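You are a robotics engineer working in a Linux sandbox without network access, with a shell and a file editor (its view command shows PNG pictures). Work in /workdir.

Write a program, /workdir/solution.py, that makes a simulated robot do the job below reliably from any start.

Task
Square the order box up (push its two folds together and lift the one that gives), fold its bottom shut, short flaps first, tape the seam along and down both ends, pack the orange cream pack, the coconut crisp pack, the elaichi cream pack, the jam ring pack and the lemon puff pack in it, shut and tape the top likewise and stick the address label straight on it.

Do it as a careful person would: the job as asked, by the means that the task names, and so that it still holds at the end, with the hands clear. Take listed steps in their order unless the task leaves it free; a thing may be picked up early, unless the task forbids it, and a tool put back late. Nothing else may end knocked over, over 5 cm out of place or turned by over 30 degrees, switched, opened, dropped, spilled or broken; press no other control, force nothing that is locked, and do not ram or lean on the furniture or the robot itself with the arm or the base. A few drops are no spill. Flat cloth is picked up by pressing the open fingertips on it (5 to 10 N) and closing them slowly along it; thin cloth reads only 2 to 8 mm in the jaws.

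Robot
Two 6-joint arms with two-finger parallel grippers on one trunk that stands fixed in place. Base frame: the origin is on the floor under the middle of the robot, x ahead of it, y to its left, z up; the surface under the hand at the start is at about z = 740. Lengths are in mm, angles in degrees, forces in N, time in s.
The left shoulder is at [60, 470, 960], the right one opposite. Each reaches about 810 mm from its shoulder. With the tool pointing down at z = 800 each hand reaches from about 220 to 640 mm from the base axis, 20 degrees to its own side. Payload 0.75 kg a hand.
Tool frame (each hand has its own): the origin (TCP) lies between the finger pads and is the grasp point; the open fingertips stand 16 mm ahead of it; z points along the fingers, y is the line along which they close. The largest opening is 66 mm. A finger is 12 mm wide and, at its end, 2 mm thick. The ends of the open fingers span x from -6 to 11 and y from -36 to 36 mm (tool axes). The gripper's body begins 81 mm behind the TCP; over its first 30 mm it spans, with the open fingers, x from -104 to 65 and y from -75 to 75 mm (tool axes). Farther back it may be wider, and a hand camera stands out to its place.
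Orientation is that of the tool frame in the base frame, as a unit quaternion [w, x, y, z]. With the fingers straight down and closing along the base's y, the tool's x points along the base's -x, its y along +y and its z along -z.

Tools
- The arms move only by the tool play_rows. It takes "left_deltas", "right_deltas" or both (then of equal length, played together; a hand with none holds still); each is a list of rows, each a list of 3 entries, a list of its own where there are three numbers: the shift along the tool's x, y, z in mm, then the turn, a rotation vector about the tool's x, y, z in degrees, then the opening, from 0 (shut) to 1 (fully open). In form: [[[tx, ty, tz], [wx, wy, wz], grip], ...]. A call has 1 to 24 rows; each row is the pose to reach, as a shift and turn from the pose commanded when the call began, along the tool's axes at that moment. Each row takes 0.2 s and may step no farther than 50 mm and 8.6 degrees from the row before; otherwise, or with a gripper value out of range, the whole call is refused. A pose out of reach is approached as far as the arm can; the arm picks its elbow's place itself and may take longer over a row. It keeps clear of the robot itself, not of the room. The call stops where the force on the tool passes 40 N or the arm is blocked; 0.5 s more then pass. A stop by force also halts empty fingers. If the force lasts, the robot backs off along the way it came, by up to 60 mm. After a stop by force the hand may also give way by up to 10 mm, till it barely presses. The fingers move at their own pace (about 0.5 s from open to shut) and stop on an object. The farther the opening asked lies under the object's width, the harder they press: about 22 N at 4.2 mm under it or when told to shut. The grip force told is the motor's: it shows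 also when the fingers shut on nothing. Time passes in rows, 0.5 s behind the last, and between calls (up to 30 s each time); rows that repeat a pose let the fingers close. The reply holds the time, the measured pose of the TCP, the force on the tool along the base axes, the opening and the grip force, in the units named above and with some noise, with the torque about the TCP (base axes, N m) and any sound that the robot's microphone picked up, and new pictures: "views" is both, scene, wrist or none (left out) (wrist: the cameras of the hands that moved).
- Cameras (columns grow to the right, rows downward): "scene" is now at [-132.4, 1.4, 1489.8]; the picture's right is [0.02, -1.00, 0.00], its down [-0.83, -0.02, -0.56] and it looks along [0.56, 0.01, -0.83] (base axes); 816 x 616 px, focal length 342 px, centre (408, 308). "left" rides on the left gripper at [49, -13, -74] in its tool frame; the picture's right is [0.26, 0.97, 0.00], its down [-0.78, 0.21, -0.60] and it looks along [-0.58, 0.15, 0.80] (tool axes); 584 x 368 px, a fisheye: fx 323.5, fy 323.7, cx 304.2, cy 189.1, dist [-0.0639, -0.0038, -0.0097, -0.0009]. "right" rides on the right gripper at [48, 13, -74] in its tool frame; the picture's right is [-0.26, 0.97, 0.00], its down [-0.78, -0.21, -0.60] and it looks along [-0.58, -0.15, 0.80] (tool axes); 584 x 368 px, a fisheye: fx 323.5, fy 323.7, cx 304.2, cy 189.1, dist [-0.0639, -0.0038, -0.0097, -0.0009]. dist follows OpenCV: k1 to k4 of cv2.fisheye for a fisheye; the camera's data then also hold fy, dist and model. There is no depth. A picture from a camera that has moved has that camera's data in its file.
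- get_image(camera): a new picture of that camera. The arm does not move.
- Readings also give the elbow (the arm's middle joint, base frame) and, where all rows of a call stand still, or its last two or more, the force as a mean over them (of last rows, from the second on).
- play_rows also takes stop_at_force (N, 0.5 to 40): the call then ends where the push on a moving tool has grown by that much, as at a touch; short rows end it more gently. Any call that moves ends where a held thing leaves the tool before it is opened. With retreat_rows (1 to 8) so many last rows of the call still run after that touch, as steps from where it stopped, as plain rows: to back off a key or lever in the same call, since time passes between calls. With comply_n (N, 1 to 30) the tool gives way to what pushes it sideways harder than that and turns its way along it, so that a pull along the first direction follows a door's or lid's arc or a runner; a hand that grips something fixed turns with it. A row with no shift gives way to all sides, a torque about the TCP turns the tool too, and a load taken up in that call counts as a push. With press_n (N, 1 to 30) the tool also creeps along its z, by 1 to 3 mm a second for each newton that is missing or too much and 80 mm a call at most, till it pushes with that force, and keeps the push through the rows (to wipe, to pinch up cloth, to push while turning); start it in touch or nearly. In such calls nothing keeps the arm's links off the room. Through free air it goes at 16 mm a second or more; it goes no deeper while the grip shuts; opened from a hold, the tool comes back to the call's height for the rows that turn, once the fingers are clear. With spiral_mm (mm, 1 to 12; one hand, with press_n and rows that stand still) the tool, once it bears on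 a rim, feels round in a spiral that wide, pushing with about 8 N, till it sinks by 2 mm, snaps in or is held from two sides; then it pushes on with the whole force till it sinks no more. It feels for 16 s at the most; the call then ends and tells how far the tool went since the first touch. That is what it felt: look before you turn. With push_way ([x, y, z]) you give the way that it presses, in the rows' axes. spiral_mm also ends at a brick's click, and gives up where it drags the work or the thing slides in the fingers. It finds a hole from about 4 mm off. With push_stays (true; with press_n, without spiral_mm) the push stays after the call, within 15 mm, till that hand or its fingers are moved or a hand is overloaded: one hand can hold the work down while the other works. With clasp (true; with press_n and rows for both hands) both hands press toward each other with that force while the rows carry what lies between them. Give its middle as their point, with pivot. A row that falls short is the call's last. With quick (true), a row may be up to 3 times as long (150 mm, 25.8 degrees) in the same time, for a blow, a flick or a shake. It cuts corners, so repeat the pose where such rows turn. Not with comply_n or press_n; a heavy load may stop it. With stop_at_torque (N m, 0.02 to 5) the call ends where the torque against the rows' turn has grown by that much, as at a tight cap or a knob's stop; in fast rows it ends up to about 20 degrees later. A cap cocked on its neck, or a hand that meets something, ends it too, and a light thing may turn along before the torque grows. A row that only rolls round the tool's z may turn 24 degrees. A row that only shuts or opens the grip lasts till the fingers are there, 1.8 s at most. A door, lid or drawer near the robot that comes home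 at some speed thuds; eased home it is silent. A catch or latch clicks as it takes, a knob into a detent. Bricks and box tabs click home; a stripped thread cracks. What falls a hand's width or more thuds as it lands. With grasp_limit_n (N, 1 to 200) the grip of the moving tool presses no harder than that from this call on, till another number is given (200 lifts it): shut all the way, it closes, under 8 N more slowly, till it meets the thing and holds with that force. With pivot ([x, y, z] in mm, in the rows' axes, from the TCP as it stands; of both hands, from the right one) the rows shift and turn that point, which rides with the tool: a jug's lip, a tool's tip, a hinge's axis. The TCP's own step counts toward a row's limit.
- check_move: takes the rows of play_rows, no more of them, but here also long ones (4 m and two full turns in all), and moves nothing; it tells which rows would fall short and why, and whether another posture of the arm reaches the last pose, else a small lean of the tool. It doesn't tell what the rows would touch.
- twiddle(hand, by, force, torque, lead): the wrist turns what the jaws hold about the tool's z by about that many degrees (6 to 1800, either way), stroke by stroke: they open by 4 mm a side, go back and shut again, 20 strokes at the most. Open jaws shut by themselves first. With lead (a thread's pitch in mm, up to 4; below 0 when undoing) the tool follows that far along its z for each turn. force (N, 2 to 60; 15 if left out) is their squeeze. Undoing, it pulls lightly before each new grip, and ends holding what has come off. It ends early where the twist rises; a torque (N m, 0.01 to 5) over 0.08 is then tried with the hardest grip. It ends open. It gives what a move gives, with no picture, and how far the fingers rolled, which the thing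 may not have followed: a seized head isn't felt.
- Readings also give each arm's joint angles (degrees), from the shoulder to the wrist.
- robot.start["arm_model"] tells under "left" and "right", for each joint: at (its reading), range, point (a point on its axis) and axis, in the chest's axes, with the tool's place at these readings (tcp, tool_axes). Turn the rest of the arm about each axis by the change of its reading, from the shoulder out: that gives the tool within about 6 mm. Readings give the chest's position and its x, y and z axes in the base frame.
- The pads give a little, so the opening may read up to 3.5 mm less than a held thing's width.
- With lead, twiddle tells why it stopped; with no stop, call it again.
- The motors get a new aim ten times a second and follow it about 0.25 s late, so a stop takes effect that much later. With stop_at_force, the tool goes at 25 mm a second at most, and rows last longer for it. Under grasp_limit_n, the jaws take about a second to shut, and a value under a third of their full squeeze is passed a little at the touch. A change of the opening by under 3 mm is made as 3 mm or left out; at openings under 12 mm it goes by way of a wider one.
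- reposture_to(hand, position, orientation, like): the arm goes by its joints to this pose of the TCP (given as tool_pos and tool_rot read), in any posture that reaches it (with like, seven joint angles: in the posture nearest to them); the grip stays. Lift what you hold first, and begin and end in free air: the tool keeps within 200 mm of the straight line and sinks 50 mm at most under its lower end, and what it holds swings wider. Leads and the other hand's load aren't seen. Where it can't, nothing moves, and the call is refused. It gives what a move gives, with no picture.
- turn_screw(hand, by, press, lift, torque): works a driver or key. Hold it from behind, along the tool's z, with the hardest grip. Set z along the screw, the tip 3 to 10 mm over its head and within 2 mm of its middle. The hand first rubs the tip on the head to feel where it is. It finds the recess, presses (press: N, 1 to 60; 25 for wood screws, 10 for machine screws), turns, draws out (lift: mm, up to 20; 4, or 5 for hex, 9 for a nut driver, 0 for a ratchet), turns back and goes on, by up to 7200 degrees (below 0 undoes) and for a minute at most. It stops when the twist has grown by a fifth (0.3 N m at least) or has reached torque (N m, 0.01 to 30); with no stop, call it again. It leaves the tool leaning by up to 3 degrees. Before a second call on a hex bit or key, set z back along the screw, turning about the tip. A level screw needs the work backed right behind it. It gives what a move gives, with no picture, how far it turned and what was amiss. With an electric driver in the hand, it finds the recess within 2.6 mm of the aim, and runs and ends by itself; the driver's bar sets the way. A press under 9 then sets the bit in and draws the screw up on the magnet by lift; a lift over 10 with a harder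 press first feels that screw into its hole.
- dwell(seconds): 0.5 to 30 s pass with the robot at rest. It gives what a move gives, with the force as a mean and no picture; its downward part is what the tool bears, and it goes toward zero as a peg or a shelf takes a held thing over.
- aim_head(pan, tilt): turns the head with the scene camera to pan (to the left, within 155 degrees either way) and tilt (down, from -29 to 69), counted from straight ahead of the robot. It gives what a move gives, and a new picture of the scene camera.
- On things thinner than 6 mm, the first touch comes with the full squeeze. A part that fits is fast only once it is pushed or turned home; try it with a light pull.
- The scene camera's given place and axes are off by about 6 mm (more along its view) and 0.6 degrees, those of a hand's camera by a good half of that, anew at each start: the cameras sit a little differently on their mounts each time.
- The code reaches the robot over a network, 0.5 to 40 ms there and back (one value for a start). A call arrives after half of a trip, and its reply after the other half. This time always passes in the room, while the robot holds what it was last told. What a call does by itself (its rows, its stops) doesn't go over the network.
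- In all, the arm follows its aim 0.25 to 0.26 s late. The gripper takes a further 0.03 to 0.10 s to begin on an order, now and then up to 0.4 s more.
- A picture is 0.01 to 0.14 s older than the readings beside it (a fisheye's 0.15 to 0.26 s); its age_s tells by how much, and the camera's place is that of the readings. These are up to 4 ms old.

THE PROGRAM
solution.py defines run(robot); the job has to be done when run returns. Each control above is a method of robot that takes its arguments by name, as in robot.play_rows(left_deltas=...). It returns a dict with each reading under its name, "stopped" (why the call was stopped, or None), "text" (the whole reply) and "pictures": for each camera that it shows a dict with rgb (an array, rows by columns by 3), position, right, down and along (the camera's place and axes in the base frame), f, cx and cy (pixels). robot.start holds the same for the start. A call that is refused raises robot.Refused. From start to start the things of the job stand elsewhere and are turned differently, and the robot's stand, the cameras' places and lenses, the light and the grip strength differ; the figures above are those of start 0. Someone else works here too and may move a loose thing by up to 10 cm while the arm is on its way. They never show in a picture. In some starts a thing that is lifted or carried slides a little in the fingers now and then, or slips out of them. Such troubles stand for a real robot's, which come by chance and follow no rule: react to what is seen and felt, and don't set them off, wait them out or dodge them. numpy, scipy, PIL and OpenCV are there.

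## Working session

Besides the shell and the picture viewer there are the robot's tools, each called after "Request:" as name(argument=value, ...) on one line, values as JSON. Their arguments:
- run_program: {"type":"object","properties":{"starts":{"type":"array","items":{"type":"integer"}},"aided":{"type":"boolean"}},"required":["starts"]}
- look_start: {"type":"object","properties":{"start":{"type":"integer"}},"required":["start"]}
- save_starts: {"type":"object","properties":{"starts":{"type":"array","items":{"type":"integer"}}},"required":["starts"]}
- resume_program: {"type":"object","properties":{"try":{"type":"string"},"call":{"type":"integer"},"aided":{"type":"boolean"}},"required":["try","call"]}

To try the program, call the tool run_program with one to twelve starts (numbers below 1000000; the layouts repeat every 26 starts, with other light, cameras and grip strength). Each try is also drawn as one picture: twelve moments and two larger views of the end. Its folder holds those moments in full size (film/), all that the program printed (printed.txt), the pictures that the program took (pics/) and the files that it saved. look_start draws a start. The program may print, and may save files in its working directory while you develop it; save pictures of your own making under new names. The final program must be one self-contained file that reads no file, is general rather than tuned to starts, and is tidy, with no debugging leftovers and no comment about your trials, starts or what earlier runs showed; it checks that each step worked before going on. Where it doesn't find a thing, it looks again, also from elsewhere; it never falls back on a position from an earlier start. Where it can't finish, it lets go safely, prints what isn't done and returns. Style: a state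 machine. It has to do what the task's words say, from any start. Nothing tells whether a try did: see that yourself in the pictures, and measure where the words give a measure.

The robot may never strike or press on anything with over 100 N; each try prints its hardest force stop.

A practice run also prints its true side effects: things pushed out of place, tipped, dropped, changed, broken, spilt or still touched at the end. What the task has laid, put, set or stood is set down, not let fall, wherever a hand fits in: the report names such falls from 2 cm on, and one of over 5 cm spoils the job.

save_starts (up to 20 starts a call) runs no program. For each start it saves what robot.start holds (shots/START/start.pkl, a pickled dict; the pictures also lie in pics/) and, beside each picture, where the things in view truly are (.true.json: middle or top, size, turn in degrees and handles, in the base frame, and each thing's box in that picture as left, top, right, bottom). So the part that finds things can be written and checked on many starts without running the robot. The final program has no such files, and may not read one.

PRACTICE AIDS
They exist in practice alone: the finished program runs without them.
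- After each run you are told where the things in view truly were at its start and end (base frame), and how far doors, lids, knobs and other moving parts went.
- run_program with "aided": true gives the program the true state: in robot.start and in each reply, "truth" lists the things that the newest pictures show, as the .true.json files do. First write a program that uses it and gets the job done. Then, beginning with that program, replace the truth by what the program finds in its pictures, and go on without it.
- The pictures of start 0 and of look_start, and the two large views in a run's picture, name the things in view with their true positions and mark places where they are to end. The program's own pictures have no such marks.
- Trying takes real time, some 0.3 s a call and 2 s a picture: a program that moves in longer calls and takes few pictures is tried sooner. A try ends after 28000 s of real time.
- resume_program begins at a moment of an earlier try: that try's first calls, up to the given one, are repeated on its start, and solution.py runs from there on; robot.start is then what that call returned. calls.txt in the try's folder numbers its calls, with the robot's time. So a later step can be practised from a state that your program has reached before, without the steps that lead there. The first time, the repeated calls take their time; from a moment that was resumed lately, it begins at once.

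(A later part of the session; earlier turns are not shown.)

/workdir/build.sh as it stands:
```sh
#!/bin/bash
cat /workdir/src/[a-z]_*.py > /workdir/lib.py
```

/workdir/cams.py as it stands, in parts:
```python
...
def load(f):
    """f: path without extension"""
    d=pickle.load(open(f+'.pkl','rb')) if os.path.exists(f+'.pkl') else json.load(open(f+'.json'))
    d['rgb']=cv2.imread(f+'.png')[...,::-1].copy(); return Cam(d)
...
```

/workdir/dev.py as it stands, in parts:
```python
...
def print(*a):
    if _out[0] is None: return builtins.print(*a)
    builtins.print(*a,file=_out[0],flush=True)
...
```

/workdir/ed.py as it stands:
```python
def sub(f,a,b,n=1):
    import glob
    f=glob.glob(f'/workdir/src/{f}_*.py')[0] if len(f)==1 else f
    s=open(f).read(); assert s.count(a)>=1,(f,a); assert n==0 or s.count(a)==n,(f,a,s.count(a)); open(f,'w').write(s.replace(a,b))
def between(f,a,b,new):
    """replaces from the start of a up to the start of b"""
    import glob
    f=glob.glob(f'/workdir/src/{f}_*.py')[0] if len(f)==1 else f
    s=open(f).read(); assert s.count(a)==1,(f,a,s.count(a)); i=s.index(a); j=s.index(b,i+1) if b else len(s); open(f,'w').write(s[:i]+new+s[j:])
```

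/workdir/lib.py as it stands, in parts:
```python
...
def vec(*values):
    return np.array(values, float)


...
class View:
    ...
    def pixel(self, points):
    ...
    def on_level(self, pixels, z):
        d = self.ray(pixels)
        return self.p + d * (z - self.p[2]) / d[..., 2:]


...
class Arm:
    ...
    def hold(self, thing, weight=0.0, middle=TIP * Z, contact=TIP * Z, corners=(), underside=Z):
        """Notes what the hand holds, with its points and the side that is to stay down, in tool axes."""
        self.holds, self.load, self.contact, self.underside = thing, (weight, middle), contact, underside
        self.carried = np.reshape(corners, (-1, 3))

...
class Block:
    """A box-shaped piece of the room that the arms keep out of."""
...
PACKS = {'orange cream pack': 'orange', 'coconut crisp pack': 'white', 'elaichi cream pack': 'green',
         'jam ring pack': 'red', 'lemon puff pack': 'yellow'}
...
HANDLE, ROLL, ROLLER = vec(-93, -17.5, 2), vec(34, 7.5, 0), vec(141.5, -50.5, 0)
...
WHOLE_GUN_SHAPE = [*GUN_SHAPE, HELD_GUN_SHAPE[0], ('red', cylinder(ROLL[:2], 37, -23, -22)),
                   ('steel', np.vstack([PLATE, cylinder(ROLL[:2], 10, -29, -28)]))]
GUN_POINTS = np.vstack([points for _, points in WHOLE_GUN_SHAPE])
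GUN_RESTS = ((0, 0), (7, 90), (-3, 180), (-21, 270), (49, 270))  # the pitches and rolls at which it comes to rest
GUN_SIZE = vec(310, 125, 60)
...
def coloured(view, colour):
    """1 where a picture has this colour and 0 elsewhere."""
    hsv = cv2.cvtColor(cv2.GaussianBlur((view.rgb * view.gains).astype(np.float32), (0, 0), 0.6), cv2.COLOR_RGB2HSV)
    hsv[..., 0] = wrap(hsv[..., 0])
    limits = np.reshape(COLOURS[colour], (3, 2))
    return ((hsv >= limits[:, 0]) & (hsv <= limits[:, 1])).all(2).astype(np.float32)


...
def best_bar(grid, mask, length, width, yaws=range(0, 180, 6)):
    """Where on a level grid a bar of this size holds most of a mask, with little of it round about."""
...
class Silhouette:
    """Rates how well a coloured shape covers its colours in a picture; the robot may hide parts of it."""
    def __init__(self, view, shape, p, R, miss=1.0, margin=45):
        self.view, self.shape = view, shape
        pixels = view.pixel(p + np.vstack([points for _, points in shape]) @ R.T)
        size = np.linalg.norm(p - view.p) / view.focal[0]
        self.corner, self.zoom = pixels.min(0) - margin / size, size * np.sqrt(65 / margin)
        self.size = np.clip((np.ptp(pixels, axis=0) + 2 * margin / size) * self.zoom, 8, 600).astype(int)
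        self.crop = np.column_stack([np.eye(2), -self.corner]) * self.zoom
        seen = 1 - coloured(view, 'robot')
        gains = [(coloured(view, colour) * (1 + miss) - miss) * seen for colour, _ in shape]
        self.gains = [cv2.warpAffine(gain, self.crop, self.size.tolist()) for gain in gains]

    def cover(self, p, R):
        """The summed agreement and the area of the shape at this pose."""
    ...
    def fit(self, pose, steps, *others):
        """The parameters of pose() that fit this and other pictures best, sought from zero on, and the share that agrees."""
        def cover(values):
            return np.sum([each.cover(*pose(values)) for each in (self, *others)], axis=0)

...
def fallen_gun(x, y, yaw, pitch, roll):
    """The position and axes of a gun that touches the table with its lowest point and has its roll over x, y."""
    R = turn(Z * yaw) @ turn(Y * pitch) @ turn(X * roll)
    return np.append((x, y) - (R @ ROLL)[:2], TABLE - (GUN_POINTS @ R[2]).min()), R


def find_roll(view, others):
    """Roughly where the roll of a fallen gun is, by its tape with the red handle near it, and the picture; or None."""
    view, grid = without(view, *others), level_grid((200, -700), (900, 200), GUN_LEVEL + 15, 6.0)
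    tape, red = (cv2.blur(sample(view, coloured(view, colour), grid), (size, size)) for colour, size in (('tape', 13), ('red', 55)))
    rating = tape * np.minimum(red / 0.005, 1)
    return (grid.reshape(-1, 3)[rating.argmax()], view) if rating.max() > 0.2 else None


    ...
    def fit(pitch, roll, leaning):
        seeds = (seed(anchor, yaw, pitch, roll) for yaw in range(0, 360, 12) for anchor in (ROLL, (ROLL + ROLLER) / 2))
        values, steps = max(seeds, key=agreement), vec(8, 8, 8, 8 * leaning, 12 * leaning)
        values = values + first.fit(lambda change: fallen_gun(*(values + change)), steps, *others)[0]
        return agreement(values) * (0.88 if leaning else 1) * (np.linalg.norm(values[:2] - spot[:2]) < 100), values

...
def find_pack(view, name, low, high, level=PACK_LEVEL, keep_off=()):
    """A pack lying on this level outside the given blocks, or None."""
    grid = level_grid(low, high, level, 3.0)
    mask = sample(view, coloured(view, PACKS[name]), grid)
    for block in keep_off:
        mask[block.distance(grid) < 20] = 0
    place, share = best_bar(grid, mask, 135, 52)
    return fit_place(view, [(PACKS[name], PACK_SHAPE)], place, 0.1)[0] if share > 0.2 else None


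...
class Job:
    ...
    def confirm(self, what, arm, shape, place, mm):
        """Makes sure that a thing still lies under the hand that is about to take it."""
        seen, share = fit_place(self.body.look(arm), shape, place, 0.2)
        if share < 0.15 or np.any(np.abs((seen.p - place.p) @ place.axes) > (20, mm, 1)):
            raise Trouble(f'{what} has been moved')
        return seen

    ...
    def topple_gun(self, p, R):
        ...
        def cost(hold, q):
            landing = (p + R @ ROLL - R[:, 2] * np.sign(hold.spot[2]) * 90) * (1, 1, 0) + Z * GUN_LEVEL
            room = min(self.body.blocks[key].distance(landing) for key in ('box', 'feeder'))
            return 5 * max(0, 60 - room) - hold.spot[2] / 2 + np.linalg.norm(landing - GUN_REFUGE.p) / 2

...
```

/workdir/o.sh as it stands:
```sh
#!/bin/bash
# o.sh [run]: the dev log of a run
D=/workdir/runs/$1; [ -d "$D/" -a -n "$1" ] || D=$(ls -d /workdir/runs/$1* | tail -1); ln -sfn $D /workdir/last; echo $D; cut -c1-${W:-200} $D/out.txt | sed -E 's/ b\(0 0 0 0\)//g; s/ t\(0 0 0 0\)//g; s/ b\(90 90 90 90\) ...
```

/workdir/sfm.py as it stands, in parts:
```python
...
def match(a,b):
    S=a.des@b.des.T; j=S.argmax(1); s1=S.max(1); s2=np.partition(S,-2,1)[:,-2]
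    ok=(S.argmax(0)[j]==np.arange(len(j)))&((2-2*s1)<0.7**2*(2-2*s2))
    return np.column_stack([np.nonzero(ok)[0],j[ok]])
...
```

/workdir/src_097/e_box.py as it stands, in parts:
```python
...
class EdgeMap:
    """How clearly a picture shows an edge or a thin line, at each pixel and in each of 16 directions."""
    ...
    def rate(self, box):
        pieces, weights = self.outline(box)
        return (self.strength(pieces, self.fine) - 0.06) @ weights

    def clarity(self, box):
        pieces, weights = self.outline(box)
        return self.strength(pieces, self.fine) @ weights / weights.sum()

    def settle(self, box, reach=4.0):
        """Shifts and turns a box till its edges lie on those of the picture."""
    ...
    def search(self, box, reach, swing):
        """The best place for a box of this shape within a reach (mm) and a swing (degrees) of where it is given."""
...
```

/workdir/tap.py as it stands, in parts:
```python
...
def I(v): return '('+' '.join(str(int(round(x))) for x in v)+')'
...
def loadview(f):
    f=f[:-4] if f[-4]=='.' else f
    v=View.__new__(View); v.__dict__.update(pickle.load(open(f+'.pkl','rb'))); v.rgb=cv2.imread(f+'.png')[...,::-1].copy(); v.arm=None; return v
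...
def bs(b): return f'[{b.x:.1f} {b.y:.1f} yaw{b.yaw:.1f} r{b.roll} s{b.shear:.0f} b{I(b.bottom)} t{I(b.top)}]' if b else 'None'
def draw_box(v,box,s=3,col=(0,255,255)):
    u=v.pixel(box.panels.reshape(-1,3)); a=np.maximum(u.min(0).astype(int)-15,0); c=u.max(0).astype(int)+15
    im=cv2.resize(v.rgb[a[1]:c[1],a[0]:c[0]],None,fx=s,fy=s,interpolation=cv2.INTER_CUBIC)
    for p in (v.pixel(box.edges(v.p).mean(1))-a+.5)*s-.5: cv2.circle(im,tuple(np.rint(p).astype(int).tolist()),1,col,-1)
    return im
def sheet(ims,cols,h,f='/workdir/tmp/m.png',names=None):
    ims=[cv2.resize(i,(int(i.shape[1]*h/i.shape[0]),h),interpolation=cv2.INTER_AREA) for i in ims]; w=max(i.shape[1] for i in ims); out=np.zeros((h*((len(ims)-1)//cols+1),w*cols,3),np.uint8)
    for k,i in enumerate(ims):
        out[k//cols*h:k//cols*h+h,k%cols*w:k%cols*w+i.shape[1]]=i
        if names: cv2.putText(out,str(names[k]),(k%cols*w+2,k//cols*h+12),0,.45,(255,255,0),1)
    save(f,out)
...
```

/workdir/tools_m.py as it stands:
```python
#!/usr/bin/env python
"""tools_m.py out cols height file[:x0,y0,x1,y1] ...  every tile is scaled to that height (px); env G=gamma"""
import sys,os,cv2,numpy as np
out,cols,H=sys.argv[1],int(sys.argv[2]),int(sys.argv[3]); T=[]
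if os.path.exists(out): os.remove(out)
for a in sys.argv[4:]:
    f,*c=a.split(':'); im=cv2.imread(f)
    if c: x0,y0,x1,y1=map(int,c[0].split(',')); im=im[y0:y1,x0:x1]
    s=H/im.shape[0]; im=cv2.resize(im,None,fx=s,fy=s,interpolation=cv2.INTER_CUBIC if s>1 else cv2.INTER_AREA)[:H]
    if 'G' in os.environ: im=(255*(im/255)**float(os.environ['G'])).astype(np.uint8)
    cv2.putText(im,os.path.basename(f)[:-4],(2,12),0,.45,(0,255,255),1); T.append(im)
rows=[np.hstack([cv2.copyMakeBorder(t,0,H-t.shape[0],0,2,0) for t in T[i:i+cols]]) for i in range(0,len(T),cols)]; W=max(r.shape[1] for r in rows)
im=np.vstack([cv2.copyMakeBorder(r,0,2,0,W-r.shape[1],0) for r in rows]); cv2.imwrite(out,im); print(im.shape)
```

```bash
cd /workdir; cat runs/09[5-9]_start*/out.txt 2>/dev/null | grep " fit " | awk '{for(i=1;i<=NF;i++) if($i=="share") print $3, $(i+1)}' | sort -k1,1 -k2,2n | awk '{a[$1]=a[$1]" "$2; n[$1]++} END{for(k in a){split(a[k],v," "); s=""; for(i=1;i<=14&&i<=n[k];i++) s=s" "v[i]; print k,n[k],s}}'; W=200 N=200 ./o.sh 099_start4 | grep -v "roll_tape\|see_pack\|fit \|has_pack\|lift_pack\|placed\|closely" | tail -48
```

```text
tape 168  0.36 0.36 0.36 0.36 0.36 0.36 0.36 0.36 0.37 0.37 0.37 0.37 0.37 0.37
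orange 704  0.31 0.33 0.33 0.34 0.34 0.34 0.34 0.35 0.35 0.35 0.35 0.35 0.35 0.35
red 104  0.33 0.33 0.34 0.34 0.35 0.35 0.35 0.35 0.35 0.35 0.36 0.36 0.36 0.36
yellow 98  0.31 0.32 0.32 0.33 0.33 0.34 0.34 0.34 0.34 0.34 0.34 0.34 0.34 0.34
white 170  0.11 0.12 0.13 0.13 0.14 0.14 0.15 0.15 0.15 0.16 0.16 0.16 0.16 0.17
green 117  0.00 0.00 0.00 0.16 0.22 0.23 0.23 0.24 0.24 0.25 0.25 0.26 0.26 0.26
== 723 shut_flaps try0 t=1074 real=1142 [382.0 27.8 yaw90.4 r0 s92 B]
    725 see_box [380.5 40.9 yaw91.1 r0 s90 B] c0.17 T[382.0 27.8 yaw90.4 r0 s92 B]
    742 see_box [375.3 -118.6 yaw140.2 r0 s90 B] c0.12 T[377.0 -130.9 yaw139.7 r0 s92 B t(0 -1 0 1)]
    770 start_long_flap [375.3 -118.6 yaw140.2 r0 s90 B t(0 88 0 90)] T[374.4 -131.6 yaw139.8 r0 s92 B t(38 88 0 95)]
    780 start_long_flap [364.5 -126.0 yaw143.9 r0 s90 B t(52 88 0 88)] T[367.3 -137.6 yaw144.4 r0 s92 B t(37 89 49 89)]
    788 see_box [365.3 -126.7 yaw144.9 r0 s90 B T] c0.17 T[367.3 -137.7 yaw144.4 r0 s92 B T]
== 788 tape_seam try0 t=1201 real=1230 [367.3 -137.7 yaw144.4 r0 s92 B T]
    790 see_box [364.8 -126.4 yaw144.8 r0 s90 B T] c0.17 T[367.0 -137.6 yaw144.5 r0 s92 B T]
    792 find_gun None T?
    800 fallen gun (613 -542 790) h (527 -578 773) yaw24 tilt90 T?
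    pinch ('(49 -32 55)', np.float64(1.0), np.float64(0.0), np.float64(0.0), '(-1 51 51 0 79 -25)')
    818 find_gun None T?
    826 fallen gun (632 -662 883) h (676 -701 957) yaw156 tilt125 T?
    pinch ('(-125 -18 2)', np.float64(-1.0), np.float64(-48.0), np.float64(0.0), '(-20 36 62 -5 34 7)')
  !! at tape_seam:2119/take_gun:1621/fetch_gun:1668/move_gun:1734
  !! 834 tape_seam: the tape gun is not in the jaws
== 838 tape_seam try1 t=1276 real=1302 [366.3 -137.1 yaw144.6 r0 s92 B T]
    840 see_box [365.0 -126.2 yaw144.6 r0 s90 B T] c0.17 T[366.3 -137.1 yaw144.6 r0 s92 B T]
    842 find_gun None T?
    850 fallen gun (635 -664 878) h (683 -698 952) yaw162 tilt126 T?
    pinch ('(-125 -18 2)', np.float64(-1.0), np.float64(-48.0), np.float64(0.0), '(-21 38 60 3 34 -5)')
  !! at tape_seam:2119/take_gun:1621/fetch_gun:1668/move_gun:1734
  !! 858 tape_seam: the tape gun is not in the jaws
== 863 tape_seam try2 t=1312 real=1340 [366.3 -136.9 yaw144.7 r0 s92 B T]
    865 see_box [364.6 -126.2 yaw144.7 r0 s90 B T] c0.17 T[366.3 -136.9 yaw144.7 r0 s92 B T]
    867 find_gun None T?
    875 fallen gun (635 -615 790) h (542 -610 773) yaw-2 tilt90 T?
    pinch ('(49 -32 55)', np.float64(1.0), np.float64(24.0), np.float64(0.0), '(-10 45 65 4 46 -10)')
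    894 find_gun None T?
  !! at tape_seam:2119/take_gun:1621/fetch_gun:1662/seek:1455
  !! 927 tape_seam: the tape gun is not to be seen
== 929 tape_seam try3 t=1386 real=1401 [366.0 -136.9 yaw144.7 r0 s92 B T]
    931 see_box [364.6 -126.4 yaw144.9 r0 s90 B T] c0.17 T[366.0 -136.9 yaw144.7 r0 s92 B T]
    933 find_gun None T?
  !! at tape_seam:2119/take_gun:1621/fetch_gun:1662/seek:1455
  !! 966 tape_seam: the tape gun is not to be seen
== 968 tape_seam try4 t=1426 real=1427 [366.0 -136.9 yaw144.7 r0 s92 B T]
    970 see_box [364.6 -126.4 yaw145.0 r0 s90 B T] c0.17 T[366.0 -136.9 yaw144.7 r0 s92 B T]
    972 find_gun None T?
  !! at tape_seam:2119/take_gun:1621/fetch_gun:1662/seek:1455
  !! 1005 tape_seam: the tape gun is not to be seen
== 1007 tape_seam try5 t=1466 real=1453 [366.1 -137.0 yaw144.7 r0 s92 B T]
    1009 see_box [364.3 -126.4 yaw145.0 r0 s90 B T] c0.17 T[366.1 -137.0 yaw144.7 r0 s92 B T]
    1011 find_gun None T?
  !! at tape_seam:2119/take_gun:1621/fetch_gun:1662/seek:1455
  !! 1044 the tape gun is not to be seen
HALT 1044
END 1046 t=1504 real=1483
```

```bash
cd /workdir; grep -n -B3 -A3 "left the tool" runs/099_start4/out.txt | cut -c1-200; grep -h "left the tool" runs/099_start4/calls.log | cut -c1-200; ls runs/099_start4/p | grep png | awk -F_ '$1>=780 && $1<=900' | tr '\n' ' '; ./tools_m.py tmp/m.png 3 300 runs/099_start4/p/792_scene.png:400,130,816,440 runs/099_start4/p/800_right.png runs/099_start4/p/818_scene.png:400,130,816,440 runs/099_start4/p/826_right.png runs/099_start4/p/875_right.png runs/099_start4/p/894_scene.png:400,130,816,440
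```

```text
54-    354 roll_tape (-50 50 24) True rips 2 SNAP R(378 -99 1181) lag(-4 3 -3) push(0 0 1) F(0 1 -6) o22 TR(-19 5 43) box(379 -115 142)
55-== 359 check_tape try0 t=613 real=762 [379.0 -115.3 yaw142.4 r180 s92 b(90 90 90 90) t(0 0 0 0)]
56-  !! at check_tape:2139/put_gun_aside:1831/put_gun:1817/carry:671/glide:362/swing:357
57:  !! 376 check_tape: stopped (right hand): the held thing left the tool
58-== 378 check_tape try1 t=636 real=772 [378.2 -114.5 yaw142.8 r180 s90 b(90 90 90 90) t(1 0 0 0)]
59-    385 see_box [377.0 -102.3 yaw142.9 r180 s90 b(90 90 90 90) t(0 0 0 0)] c0.18 T[379.5 -115.3 yaw142.1 r180 s90 b(90 90 90 90) t(0 0 0 0)]
60-== 395 stand_upright try0 t=658 real=795 [377.6 -114.8 yaw142.8 r180 s90 b(90 90 90 90) t(0 0 0 0)]
--
69-      448 fit orange (357 386 764) 92 share 0.37 off (1 0 0)
70-    448 lift_pack (357 385 790) tilt0 yaw3 T(364 377 766) yaw-88.0 tilt0
71-  !! at pack:2181/take_pack:2224/lift_pack:2248/go:402/move:383/_play:397
72:  !! 453 pack: stopped in row 3 (left hand): the held thing left the tool
73-== 458 pack try1 t=757 real=878 [381.1 29.8 yaw89.7 r0 s90 b(90 90 90 90) t(0 0 0 0)]
74-== 458 has_pack try1 t=757 real=878 [381.1 29.8 yaw89.7 r0 s90 b(90 90 90 90) t(0 0 0 0)]
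75-    460 see_box [380.5 41.0 yaw91.3 r0 s90 b(90 90 90 90) t(0 0 0 0)] c0.18 T[381.1 29.8 yaw89.7 r0 s90 b(90 90 90 90) t(0 0 0 0)]
788_scene.png 790_scene.png 792_scene.png 794_scene.png 800_right.png 818_scene.png 820_scene.png 826_right.png 840_scene.png 842_scene.png 844_scene.png 850_right.png 865_scene.png 867_scene.png 869_scene.png 875_right.png 894_scene.png 896_scene.png 899_scene.png (604, 1361, 3)
```

View /workdir/tmp/m.png

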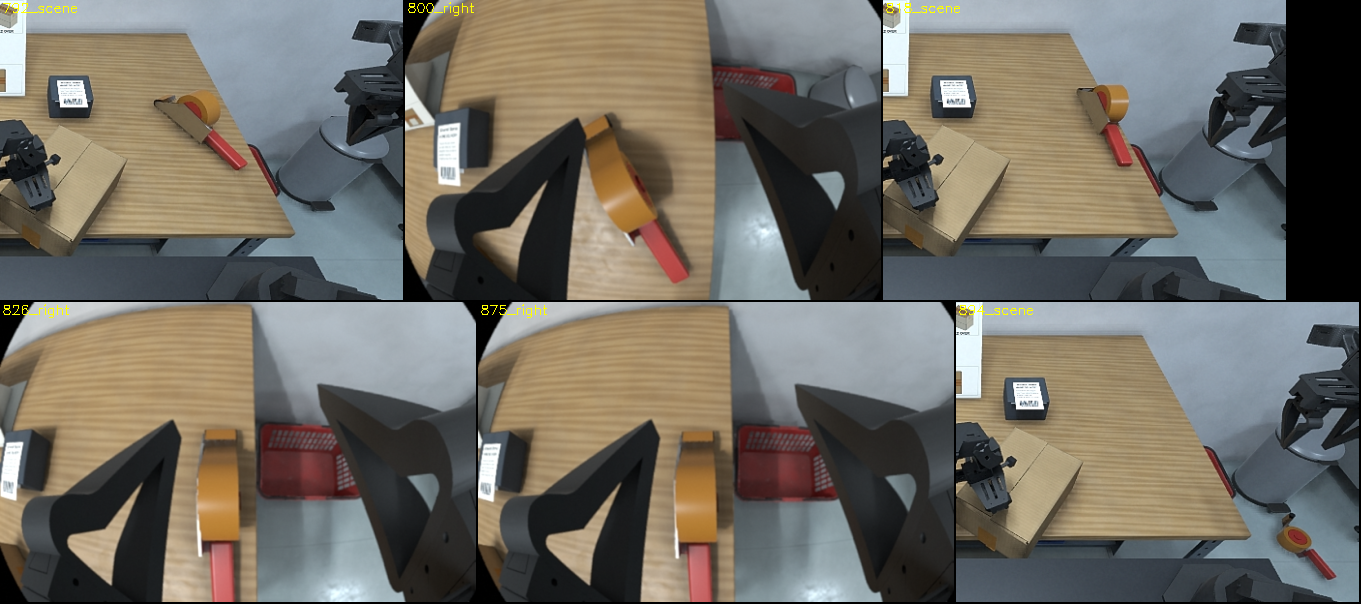

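```bash
cd /workdir; grep -l "fit_fallen_gun" tmp/*.py *.py; grep -n -A12 "fit_fallen_gun" tap.py | head -40; grep -c "fallen gun" runs/*/out.txt | grep -v ":0" | tr '\n' ' '
```

```text
tmp/dryfetch.py
lib.py
tap.py
241:    ff=lib.fit_fallen_gun; lib._ff=ff
242-    def g(views,spot):
243-        p,R=ff(views,spot)
244-        if JOB[0]: say('   ',JOB[0].body.robot.n,'fallen gun',I(p),'h',I(p+R@HANDLE),f'yaw{heading(R[:,0]):.0f} tilt{np.degrees(np.arccos(R[2,2])):.0f}',tgun(JOB[0]))
245-        return p,R
246-    gp=Job.come_to_gun
247-    def gp2(s,*a):
248-        h=gp(s,*a); say('    pinch',h and (I(h.spot),h.side,h.slant,h.tilt,I(s.right.goal_q))); return h
249-    Job.come_to_gun=gp2
250:    lib.fit_fallen_gun=g
251-    fg=lib.find_gun
252-    def h(view,*a):
253-        r=fg(view,*a); say('   ',JOB[0].body.robot.n,'find_gun',r and f'{I(r.p)} {r.yaw:.0f}',tgun(JOB[0])) if JOB[0] and not DRY[0] else 0; return r
254-    lib.find_gun=h
255-    fl=lib.find_label
256-    def k(view,*a):
257-        r=fl(view,*a); say('   ',JOB[0].body.robot.n,'find_label',r and f'{I(r.p)} {r.yaw:.1f}','T'+tthing(JOB[0],'label')) if JOB[0] and not DRY[0] else 0; return r
258-    lib.find_label=k
259-    bs_=Job.see_pack_closely
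260-    def m(s,what,*a):
261-        r=bs_(s,what,*a); say('   ',s.body.robot.n,'closely',what,I(r.p),f'{r.yaw:.0f}','T'+tthing(s,what)); return r
262-    Job.see_pack_closely=m
runs/089_start1/out.txt:11 runs/089_start6/out.txt:7 runs/090_start1/out.txt:7 runs/090_start6/out.txt:7 runs/090_start8/out.txt:7 runs/090_start9/out.txt:7 runs/091_start6/out.txt:8 runs/091_start8/out.txt:9 runs/091_start9/out.txt:7 runs/093_start32/out.txt:5 runs/093_start34/out.txt:8 runs/093_start35/out.txt:8 runs/093_start4/out.txt:3 runs/093_start5/out.txt:5 runs/094_start17/out.txt:2 runs/094_start2/out.txt:1 runs/095_start15/out.txt:1 runs/095_start4/out.txt:2 runs/097_start2/out.txt:4 runs/099_start4/out.txt:4 
```

```bash
cd /workdir; sed -n 236,240p tap.py; cat > tmp/fallen.py <<'E'
import sys; sys.path.insert(0,'/workdir')
from tap import *
import lib,glob,re
cases=[]
for f in sorted(glob.glob('runs/09[0-9]_start*/out.txt')+glob.glob('runs/089_start*/out.txt')):
    run=os.path.dirname(f); last=None
    for l in open(f):
        m=re.match(r'\s+(\d+) fallen gun \((\S+) (\S+) (\S+)\)',l)
        if not m: continue
        n=int(m[1]); p=vec(*map(float,m.groups()[1:]))
        if last is not None and np.linalg.norm(p-last)<15: continue
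        last=p
        sc=[g for g in sorted(glob.glob(run+'/p/*_scene.pkl'),key=lambda g:int(g.split('/')[-1].split('_')[0])) if int(g.split('/')[-1].split('_')[0])<n]
        if os.path.exists(f'{run}/p/{n:03d}_right.pkl') and sc: cases.append((f'{run}/p/{n:03d}_right',sc[-1]))
part=int(sys.argv[1]); out=[]
for k,(a,b) in enumerate(cases):
    if k%2!=part: continue
    v,s=loadview(a),loadview(b)
    others=(v.box.panels,Block(vec(850,150,860),(180,480,240)).corners)
    r=find_roll(v,others); r0=find_roll(s,others)
    if not r or not r0: continue
    p,R=lib._ff([r[1],r0[1]],r[0])
    g=[t for n,t in {**s.truth,**v.truth}.items() if 'gun' in n]
    out.append((a,b,p,R,g[0] if g else None))
pickle.dump(out,open(f'tmp/fallen_{sys.argv[2]}_{part}.pkl','wb'))
print(len(cases),len(out))
E
(time (python tmp/fallen.py 0 A & python tmp/fallen.py 1 A; wait)) 2>&1 | grep -v "^$\|user\|sys"
```

```text
    for n,t in job.body.robot.now.items():
        if 'gun' in n: return f"T{I(t['centre'])} h{I(t['handles'][0])} yaw{heading(np.subtract(t['centre'],t['handles'][0])):.0f} tilt{t.get('tilt')}"
    return 'T?'
def _wrap2():
    import lib
81 33
81 37
real	4m42.541s
```

```bash
cd /workdir; cat > tmp/e1.py <<'E'
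import sys; sys.path.insert(0,'/workdir')
from ed import *
sub('f',"""        gains = [(coloured(view, colour) * (1 + miss) - miss) * seen for colour, _ in shape]
""","""        misses = [0 if colour == 'steel' else miss for colour, _ in shape]      # steel takes on the colours round it
        gains = [(coloured(view, colour) * (1 + miss) - miss) * seen for (colour, _), miss in zip(shape, misses)]
""")
sub('f',"""    place, share = best_bar(grid, mask, 135, 52)
""","""    if PACKS[name] == 'white':                          # so are the leaflet and the walls, but they are larger
        _, patches, sizes, _ = cv2.connectedComponentsWithStats(cv2.dilate((mask > 0.5).astype(np.uint8), np.ones((3, 3))))
        mask[(sizes[:, 2:4].max(1) * 3 > 210)[patches]] = 0
    place, share = best_bar(grid, mask, 135, 52)
""")
sub('h',"if share < 0.15 or np.any","if share < 0.05 or np.any")
sub('h',"""            return 5 * max(0, 60 - room) - hold.spot[2] / 2""","""            room = min(room, landing[0] - 290, landing[1] + 620)                # the table ends there
            return 5 * max(0, 60 - room) - hold.spot[2] / 2""")
E
python tmp/e1.py; ./build.sh; (time (python tmp/fallen.py 0 B & python tmp/fallen.py 1 B; wait)) 2>&1 | grep -v "^$\|user\|sys"
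cat > tmp/fallen2.py <<'E'
import sys; sys.path.insert(0,'/workdir')
from tap import *
a,b=sys.argv[1:3]
A,B=([c for k in(0,1) for c in pickle.load(open(f'tmp/fallen_{v}_{k}.pkl','rb'))] for v in (a,b))
def err(p,R,g):
    if not g: return '?'
    return f"{np.linalg.norm(p-g['centre']):.0f}/{np.linalg.norm(p+R@HANDLE-g['handles'][0]):.0f}/{np.degrees(np.arccos(R[2,2]))-g['tilt']:.0f}"
n=0
for x,y in zip(A,B):
    ang=np.degrees(np.arccos(np.clip((np.trace(x[3].T@y[3])-1)/2,-1,1)))
    bad=x[4] and np.linalg.norm(y[2]+y[3]@HANDLE-x[4]['handles'][0])+np.linalg.norm(y[2]-x[4]['centre'])>40
    if ang>25 or bad: print(x[0][5:],f'{ang:.0f}',a,err(*x[2:]),I(x[3][2]*100),b,err(*y[2:]),I(y[3][2]*100),x[4] and x[4]['tilt'])
    n+=x[4] is not None
print(len(A),n)
E
python tmp/fallen2.py A B
```

```text
81 33
81 37
real	4m23.629s
091_start8/p/288_right 0 A 61/227/0 (0 0 100) B 61/227/0 (0 0 100) 0
099_start4/p/875_right 170 A ? (36 -93 0) B ? (-81 6 -58) None
091_start8/p/336_right 118 A 3/4/2 (1 -4 100) B 61/224/0 (0 0 100) 0
70 54
```

```bash
cd /workdir; cat > tmp/fallen3.py <<'E'
import sys; sys.path.insert(0,'/workdir')
from tap import *
import lib
def overlay(v,p,R,s=3):
    u=v.pixel(p+GUN_POINTS@R.T); a=np.maximum(u.min(0).astype(int)-25,0); c=u.max(0).astype(int)+25
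    im=cv2.resize(v.rgb[a[1]:c[1],a[0]:c[0]],None,fx=s,fy=s,interpolation=cv2.INTER_CUBIC)
    for col,pts in WHOLE_GUN_SHAPE:
        q=(v.pixel(p+pts@R.T)-a+.5)*s-.5; cv2.polylines(im,[cv2.convexHull(np.rint(q).astype(np.int32))],True,{'tape':(255,255,0),'red':(255,0,255),'steel':(0,255,255)}[col],1)
    return im
ims=[];names=[]
for a,b in (('800_right','794_scene'),('875_right','869_scene')):
    v,s=loadview('runs/099_start4/p/'+a),loadview('runs/099_start4/p/'+b)
    others=(v.box.panels,Block(vec(850,150,860),(180,480,240)).corners)
    spot,v=find_roll(v,others); s=find_roll(s,others)[1]; views=[v,s]
    first,*oth=(Silhouette(view, WHOLE_GUN_SHAPE, spot, np.eye(3), 0.3, 150) for view in views)
    def seed(anchor, *angles):
        p, R = fallen_gun(0, 0, *angles); anchor = p + R @ anchor
        return vec(*(views[0].on_level(views[0].pixel(spot), anchor[2]) - anchor)[:2], *angles)
    ag=lambda values:sum(each.cover(*fallen_gun(*values))[0] for each in (first,*oth))
    for pitch,roll,lean_ in ((7,90,0),(-21,270,0),(7,90,1)):
        values=max((seed(anchor,yaw,pitch,roll) for yaw in range(0,360,12) for anchor in (ROLL,(ROLL+ROLLER)/2)),key=ag)
        values=values+first.fit(lambda c:fallen_gun(*(values+c)),vec(8,8,8,8*lean_,12*lean_),*oth)[0]
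        print(a,I(values),[int(e.cover(*fallen_gun(*values))[0]) for e in (first,*oth)])
        for w in views: ims.append(overlay(w,*fallen_gun(*values))); names.append(I(values))
sheet(ims,6,330,names=names)
E
python tmp/fallen3.py
```

```text
800_right (608 -507 15 7 90) [831, 5508]
800_right (643 -528 24 -21 270) [4110, 3817]
800_right (638 -522 30 -6 90) [4486, 5844]
875_right (636 -592 349 7 90) [985, 5159]
875_right (669 -616 358 -21 270) [3052, 4801]
875_right (672 -612 361 -6 91) [3770, 5539]
```

View /workdir/tmp/m.png

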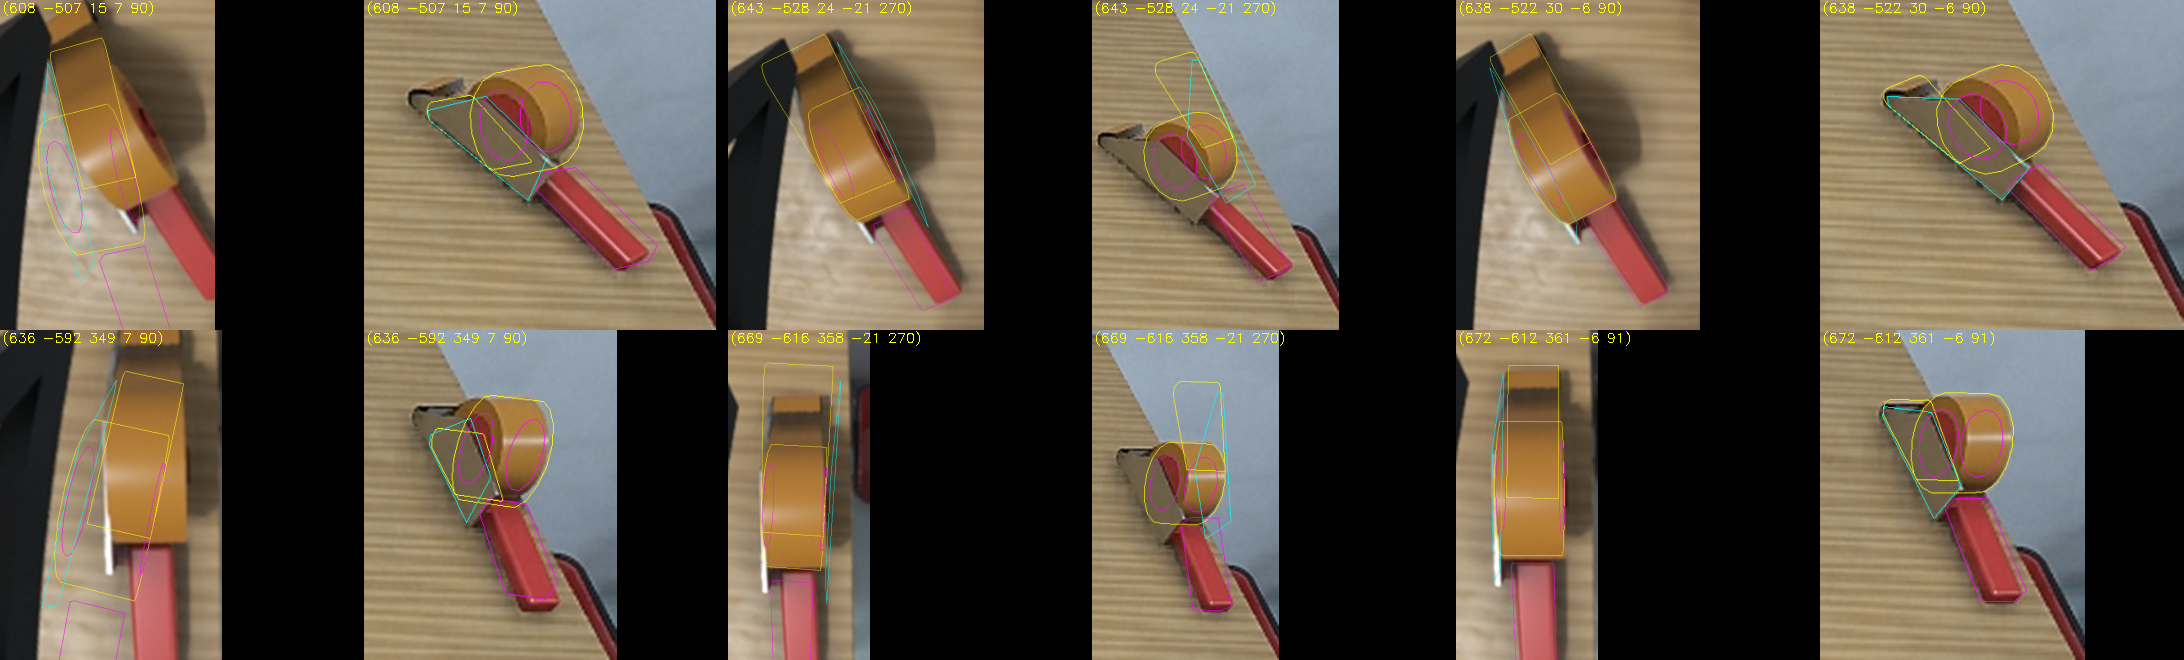

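```bash
cd /workdir; cat > tmp/e1.py <<'E'
import sys; sys.path.insert(0,'/workdir')
from ed import *
sub('f',"""        misses = [0 if colour == 'steel' else miss for colour, _ in shape]      # steel takes on the colours round it
        gains = [(coloured(view, colour) * (1 + miss) - miss) * seen for (colour, _), miss in zip(shape, misses)]
""","""        gains = [(coloured(view, colour) * (1 + miss) - miss) * seen for colour, _ in shape]
""")
sub('f',"((0, 0), (7, 90),","((0, 0), (-7, 90),")
E
python tmp/e1.py; ./build.sh; cat > tmp/fallen4.py <<'E'
import sys; sys.path.insert(0,'/workdir')
from tap import *
import lib
A=[c for k in(0,1) for c in pickle.load(open(f'tmp/fallen_A_{k}.pkl','rb'))]
A=[c for c in A if abs(c[3][2,2])<0.9 or '099' in c[0] or '288' in c[0]]
for a,b,p0,R0,g in A[int(sys.argv[1])::2]:
    v,s=loadview(a),loadview(b); others=(v.box.panels,Block(vec(850,150,860),(180,480,240)).corners)
    r=find_roll(v,others); r0=find_roll(s,others); p,R=lib._ff([r[1],r0[1]],r[0])
    print(a[5:],I(R0[2]*100),I(R[2]*100),I(p-p0),g and (I(p-g['centre']),I(p+R@HANDLE-g['handles'][0]),g['tilt']))
E
python tmp/fallen4.py 0 > tmp/f0.txt & python tmp/fallen4.py 1 > tmp/f1.txt; wait; sort tmp/f0.txt tmp/f1.txt
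```

```text
090_start1/p/226_right (36 -93 0) (36 -93 0) (0 0 0) ('(5 -5 1)', '(6 -3 1)', 90)
090_start6/p/148_right (36 -93 0) (36 -93 0) (0 0 0) ('(-1 2 1)', '(-2 0 1)', 90)
090_start6/p/173_right (36 -93 0) (36 -93 0) (0 0 0) ('(-3 3 1)', '(-3 2 1)', 90)
090_start6/p/199_right (36 -93 0) (36 -93 0) (0 0 0) ('(-5 7 1)', '(-6 7 1)', 90)
090_start6/p/229_right (36 -93 0) (36 -93 0) (0 0 0) ('(-5 9 1)', '(-4 10 1)', 90)
090_start6/p/256_right (36 -93 0) (36 -93 0) (0 0 0) ('(-3 8 1)', '(-2 9 1)', 90)
090_start6/p/283_right (36 -93 0) (36 -93 0) (0 0 0) ('(-1 8 1)', '(0 10 1)', 90)
090_start6/p/310_right (36 -93 0) (36 -93 0) (0 0 0) ('(0 8 1)', '(2 8 1)', 90)
090_start8/p/222_right (-75 -66 0) (-75 -66 0) (0 0 0) ('(0 0 -1)', '(2 0 -1)', 90)
090_start9/p/155_right (36 -93 0) (36 -93 0) (0 0 0) ('(0 3 1)', '(-1 3 1)', 90)
090_start9/p/185_right (36 -93 0) (36 -93 0) (0 0 0) ('(-1 4 1)', '(-2 4 1)', 90)
090_start9/p/217_right (36 -93 0) (36 -93 0) (0 0 0) ('(-1 4 1)', '(-2 4 1)', 90)
090_start9/p/247_right (36 -93 0) (36 -93 0) (0 0 0) ('(-2 4 1)', '(-3 4 1)', 90)
090_start9/p/277_right (36 -93 0) (36 -93 0) (0 0 0) ('(-1 4 1)', '(-2 4 1)', 90)
090_start9/p/307_right (36 -93 0) (36 -93 0) (0 0 0) ('(-1 4 1)', '(-3 2 1)', 90)
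090_start9/p/338_right (36 -93 0) (36 -93 0) (0 0 0) ('(-2 4 1)', '(-4 2 1)', 90)
091_start8/p/153_right (36 -93 0) (36 -93 0) (0 0 0) ('(-6 3 1)', '(-6 0 1)', 90)
091_start8/p/288_right (0 0 100) (0 0 100) (0 0 0) ('(-60 -11 0)', '(-223 -42 2)', 0)
093_start32/p/305_right (31 -74 60) (31 -74 60) (0 0 0) ('(-2 5 0)', '(-1 7 1)', 51)
099_start4/p/800_right (36 -93 0) (12 99 0) (-3 4 -3) None
099_start4/p/826_right (-82 5 -57) (-82 5 -57) (0 0 0) None
099_start4/p/875_right (36 -93 0) (12 99 0) (5 1 -3) None
```

```bash
cd /workdir; for s in 10 11; do W=150 N=999 ./o.sh 099_start$s | awk '/square_up/{f=1} /stand_bottom_up/{exit} f'; done; grep -l "sprung back to" runs/09*/out.txt runs/09*/printed.txt runs/08[5-9]*/out.txt 2>/dev/null; ln -sfn /workdir/runs/099_start11 last; grep -n "force" last/calls.log | cut -c1-260 | head
```

```text
== 112 square_up try0 t=116 real=74 
    114 see_box [470.6 80.9 yaw89.1 r90 s2] c0.21 T
    114 see_shear [470.6 80.9 yaw89.1 r90 s2]
    128 see_box [416.9 -31.4 yaw89.7 r90 s2] c0.15 T[413.1 -34.1 yaw89.4 r90 s2] tilt0
    128 see_shear [416.9 -31.4 yaw89.7 r90 s2]
    154 see_box [416.2 -24.6 yaw90.1 r90 s39] c0.20 T[411.2 -28.9 yaw89.8 r90 s40] tilt0
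    154 see_shear [416.2 -24.6 yaw90.1 r90 s39]
    177 see_box [418.0 24.9 yaw89.5 r90 s76] c0.17 T
    177 see_shear [418.0 24.9 yaw89.4 r90 s76]
  !! at square_up:1967
  !! 177 square_up: the box has sprung back to 76 degrees
== 181 square_up try1 t=303 real=416 
    183 see_box [413.2 -17.5 yaw90.0 r90 s90] c0.17 T
    183 see_shear [413.2 -17.5 yaw90.0 r90 s90]
    185 see_box [413.2 -17.7 yaw90.0 r90 s90] c0.17 T
    185 see_shear [413.2 -17.7 yaw90.0 r90 s90]
== 113 square_up try0 t=114 real=77 
    115 see_box [410.4 116.0 yaw80.0 r90 s2] c0.20 T
    115 see_shear [410.4 116.0 yaw80.0 r90 s2]
    130 see_box [406.3 -35.2 yaw88.5 r90 s2] c0.15 T[403.5 -39.1 yaw88.7 r90 s2] tilt0
    130 see_shear [406.3 -35.2 yaw88.5 r90 s2]
    156 see_box [407.7 -25.1 yaw88.6 r90 s39] c0.20 T[405.7 -30.8 yaw88.4 r90 s40] tilt0
    156 see_shear [407.7 -25.1 yaw88.7 r90 s39]
    179 see_box [410.5 28.2 yaw87.2 r90 s76] c0.16 T
    179 see_shear [410.5 28.2 yaw87.2 r90 s76]
  !! at square_up:1967
  !! 179 square_up: the box has sprung back to 76 degrees
== 183 square_up try1 t=301 real=425 
    185 see_box [410.7 28.2 yaw87.1 r90 s76] c0.16 T
    185 see_shear [410.7 28.1 yaw87.2 r90 s76]
  !! at square_up:1965/set_creases:1949/both:405/move:383/_play:397
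  !! 197 square_up: stopped in row 10 (left hand): the force on the tool passed its limit at 50 N (the readings are from after the stop)
== 205 square_up try2 t=345 real=524 
    207 see_box [403.7 -15.9 yaw88.2 r90 s90] c0.16 T
    207 see_shear [403.7 -15.9 yaw88.2 r90 s90]
    209 see_box [403.7 -16.8 yaw88.1 r90 s90] c0.16 T
    209 see_shear [403.7 -19.1 yaw88.1 r90 s91]
runs/099_start10/out.txt
runs/099_start11/out.txt
runs/099_start10/printed.txt
runs/099_start11/printed.txt
runs/086_start2/out.txt
```

```bash
cd /workdir; cat src/e_box.py | sed -n 95,197p; cat > tmp/sh.py <<'E'
import sys; sys.path.insert(0,'/workdir')
from tap import *
ims=[]
for f in ('099_start10/p/177_scene','099_start11/p/179_scene','099_start10/p/183_scene'):
    v=loadview('runs/'+f); e=EdgeMap(v); print(f,bs(v.box))
    for sh in (76,90):
        b=e.search(replace(v.box,shear=sh),136,33); print('  ',bs(b),f'{e.rate(b):.0f} {e.clarity(b):.2f}'); ims.append(draw_box(v,b))
    b=e.settle(replace(v.box,shear=90,y=-17)); print('   settle',bs(b),f'{e.rate(b):.0f}')
sheet(ims,4,380)
E
python tmp/sh.py
```

```text
        sizes = np.linalg.norm(sides, axis=2)
        normal = np.cross(sides[:, 0], sides[:, 1]) / sizes.prod(1)[:, None]
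        rays = points - eye
        depth = ((origin - eye) * normal).sum(1) / (rays @ normal.T + 1e-9)
        hits = np.einsum('npk,psk->nps', eye + depth[..., None] * rays[:, None] - origin, sides) / sizes
        behind = np.abs(np.einsum('npk,pk->np', points[:, None] - origin, normal)) > 3
        return (behind & (depth < 1) & (depth > 0) & ((hits > 1) & (hits < sizes - 1)).all(2)).any(1)

    def edges(self, eye, pitch=10.0):
        """The ends of short pieces of the edges and creases that can be seen from the eye."""
        pieces = []
        for corners in self.panels:
            for a, b in zip(corners[:3], corners[1:]):
                marks = np.linspace(a, b, int(np.linalg.norm(b - a) / pitch) + 1)
                pieces.append(np.stack([marks[:-1], marks[1:]], 1))
        pieces = np.concatenate(pieces)
        return pieces[~self.hides(eye, pieces.mean(1))]

    def with_flap(self, i, angle):
        return replace(self, **{self.end: (*self.flaps[:i], angle, *self.flaps[i + 1:])})


def chroma(view):
    """Log brightness, warmth (red over blue) and redness (red over green) of each pixel."""
    log = np.log(view.rgb.astype(np.float32) + 4)
    return log.mean(2), log[..., 0] - log[..., 2], log[..., 0] - log[..., 1]


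class EdgeMap:
    """How clearly a picture shows an edge or a thin line, at each pixel and in each of 16 directions."""

    def __init__(self, view):
        self.view = view
        bright, warm, _ = chroma(view)
        rows, columns = np.mgrid[-10:11, -10:11].astype(np.float32)
        fine = []
        for angle in np.arange(16) * 180 / 16:
            along, across = columns * cosd(angle) + rows * sind(angle), rows * cosd(angle) - columns * sind(angle)
            bell = np.exp(-along ** 2 / 32 - across ** 2 / 2.4)
            step, line = bell * across, bell * (across ** 2 - (bell * across ** 2).sum() / bell.sum())
            energy = np.sqrt(sum((weight * cv2.filter2D(channel, -1, kernel / np.abs(kernel).sum())) ** 2
                                 for channel, kernel, weight in ((bright, step, 1), (bright, line, 1.3), (warm, step, 2))))
            strength = energy / (energy + 0.04)
            fine.append(strength - cv2.GaussianBlur(strength, (0, 0), 4))
        self.fine = np.array(fine)
        self.wide = np.array([cv2.GaussianBlur(cv2.dilate(layer, np.ones((3, 3))), (0, 0), 1.2) for layer in fine])

    def outline(self, box, pitch=10.0):
        """A box's visible pieces of edge, and the pixels that each stands for; overlapping ones share them."""
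        pieces = box.edges(self.view.p, pitch)
        ends = self.view.pixel(pieces)
        run, middle = ends[:, 1] - ends[:, 0], ends.mean(1)
        length = np.linalg.norm(run, axis=1) + 1e-6
        way, apart = run / length[:, None], middle[None] - middle[:, None]
        along = np.abs((apart * way[:, None]).sum(2))
        across = apart[..., 0] * way[:, None, 1] - apart[..., 1] * way[:, None, 0]
        overlap = np.clip((length + length[:, None]) / 2 - along, 0, np.minimum(length, length[:, None]))
        shared = (overlap * np.exp(-across ** 2 / 8) * (way @ way.T) ** 16).sum(1)
        return pieces, length ** 2 / shared

    def strength(self, pieces, maps):
        ends = self.view.pixel(pieces)
        run, middle = ends[..., 1, :] - ends[..., 0, :], ends.mean(-2)
        layer = np.rint(np.arctan2(run[..., 1], run[..., 0]) * 16 / np.pi) % 16
        return map_coordinates(maps, [layer, middle[..., 1], middle[..., 0]], order=1)

    def rate(self, box):
        pieces, weights = self.outline(box)
        return (self.strength(pieces, self.fine) - 0.06) @ weights

    def clarity(self, box):
        pieces, weights = self.outline(box)
        return self.strength(pieces, self.fine) @ weights / weights.sum()

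    def settle(self, box, reach=4.0):
        """Shifts and turns a box till its edges lie on those of the picture."""
        (pieces, weights), middle = self.outline(box), vec(box.x, box.y, 0)
        steps, best = lattice(*[(-1, 0, 1)] * 3) * (1, 1, 0.4), np.zeros(3)
        while reach > 0.2:
            tries = best + steps * reach
            turns = Rotation.from_rotvec(tries[:, 2:] * Z, degrees=True).as_matrix()
            moved = np.einsum('tij,nej->tnei', turns, pieces - middle) + (middle + tries * (1, 1, 0))[:, None, None]
            pick = (self.strength(moved, self.fine) @ weights).argmax()
            best, reach = tries[pick], reach * (0.5 if pick == 13 else 0.95)
        return replace(box, x=box.x + best[0], y=box.y + best[1], yaw=box.yaw + best[2])

    def search(self, box, reach, swing):
        """The best place for a box of this shape within a reach (mm) and a swing (degrees) of where it is given."""
        shifts = lattice(*[np.arange(-reach, reach + 1, 8)] * 2, [0])
        found = []
        for yaw in box.yaw + np.arange(-swing, swing + 1, 3):
            pieces, weights = self.outline(replace(box, yaw=yaw), 30)
            scores = (self.strength(pieces + shifts[:, None, None], self.wide) - 0.1) @ weights
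            found += [(scores[i], box.x + shifts[i, 0], box.y + shifts[i, 1], yaw) for i in scores.argsort()[-2:]]
        return max((self.settle(replace(box, x=x, y=y, yaw=yaw)) for _, x, y, yaw in sorted(found)[-5:]), key=self.rate)

    def fit_flaps(self, box, which, angles):
        for i in which:
            box = max((box.with_flap(i, angle) for angle in angles), key=self.rate)
        return box

    def fit_shear(self, box, angles):
        return max((replace(box, shear=angle) for angle in angles), key=self.rate)
099_start10/p/177_scene [416.2 -24.6 yaw90.1 r90 s90 b(0 0 0 0) t(0 0 0 0)]
   [418.0 24.9 yaw89.5 r90 s76 b(0 0 0 0) t(0 0 0 0)] 140 0.17
   [413.6 -17.1 yaw89.8 r90 s90 b(0 0 0 0) t(0 0 0 0)] 138 0.16
   settle [413.2 -17.0 yaw89.9 r90 s90 b(0 0 0 0) t(0 0 0 0)] 138
099_start11/p/179_scene [407.7 -25.1 yaw88.7 r90 s90 b(0 0 0 0) t(0 0 0 0)]
   [410.5 28.2 yaw87.2 r90 s76 b(0 0 0 0) t(0 0 0 0)] 108 0.16
   [403.9 -16.6 yaw88.3 r90 s90 b(0 0 0 0) t(0 0 0 0)] 107 0.16
   settle [403.7 -16.6 yaw88.3 r90 s90 b(0 0 0 0) t(0 0 0 0)] 107
099_start10/p/183_scene [418.0 24.9 yaw89.4 r90 s76 b(0 0 0 0) t(0 0 0 0)]
   [418.2 24.9 yaw89.5 r90 s76 b(0 0 0 0) t(0 0 0 0)] 139 0.17
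   [413.2 -17.5 yaw90.0 r90 s90 b(0 0 0 0) t(0 0 0 0)] 142 0.17
   settle [413.1 -17.7 yaw89.9 r90 s90 b(0 0 0 0) t(0 0 0 0)] 141
```

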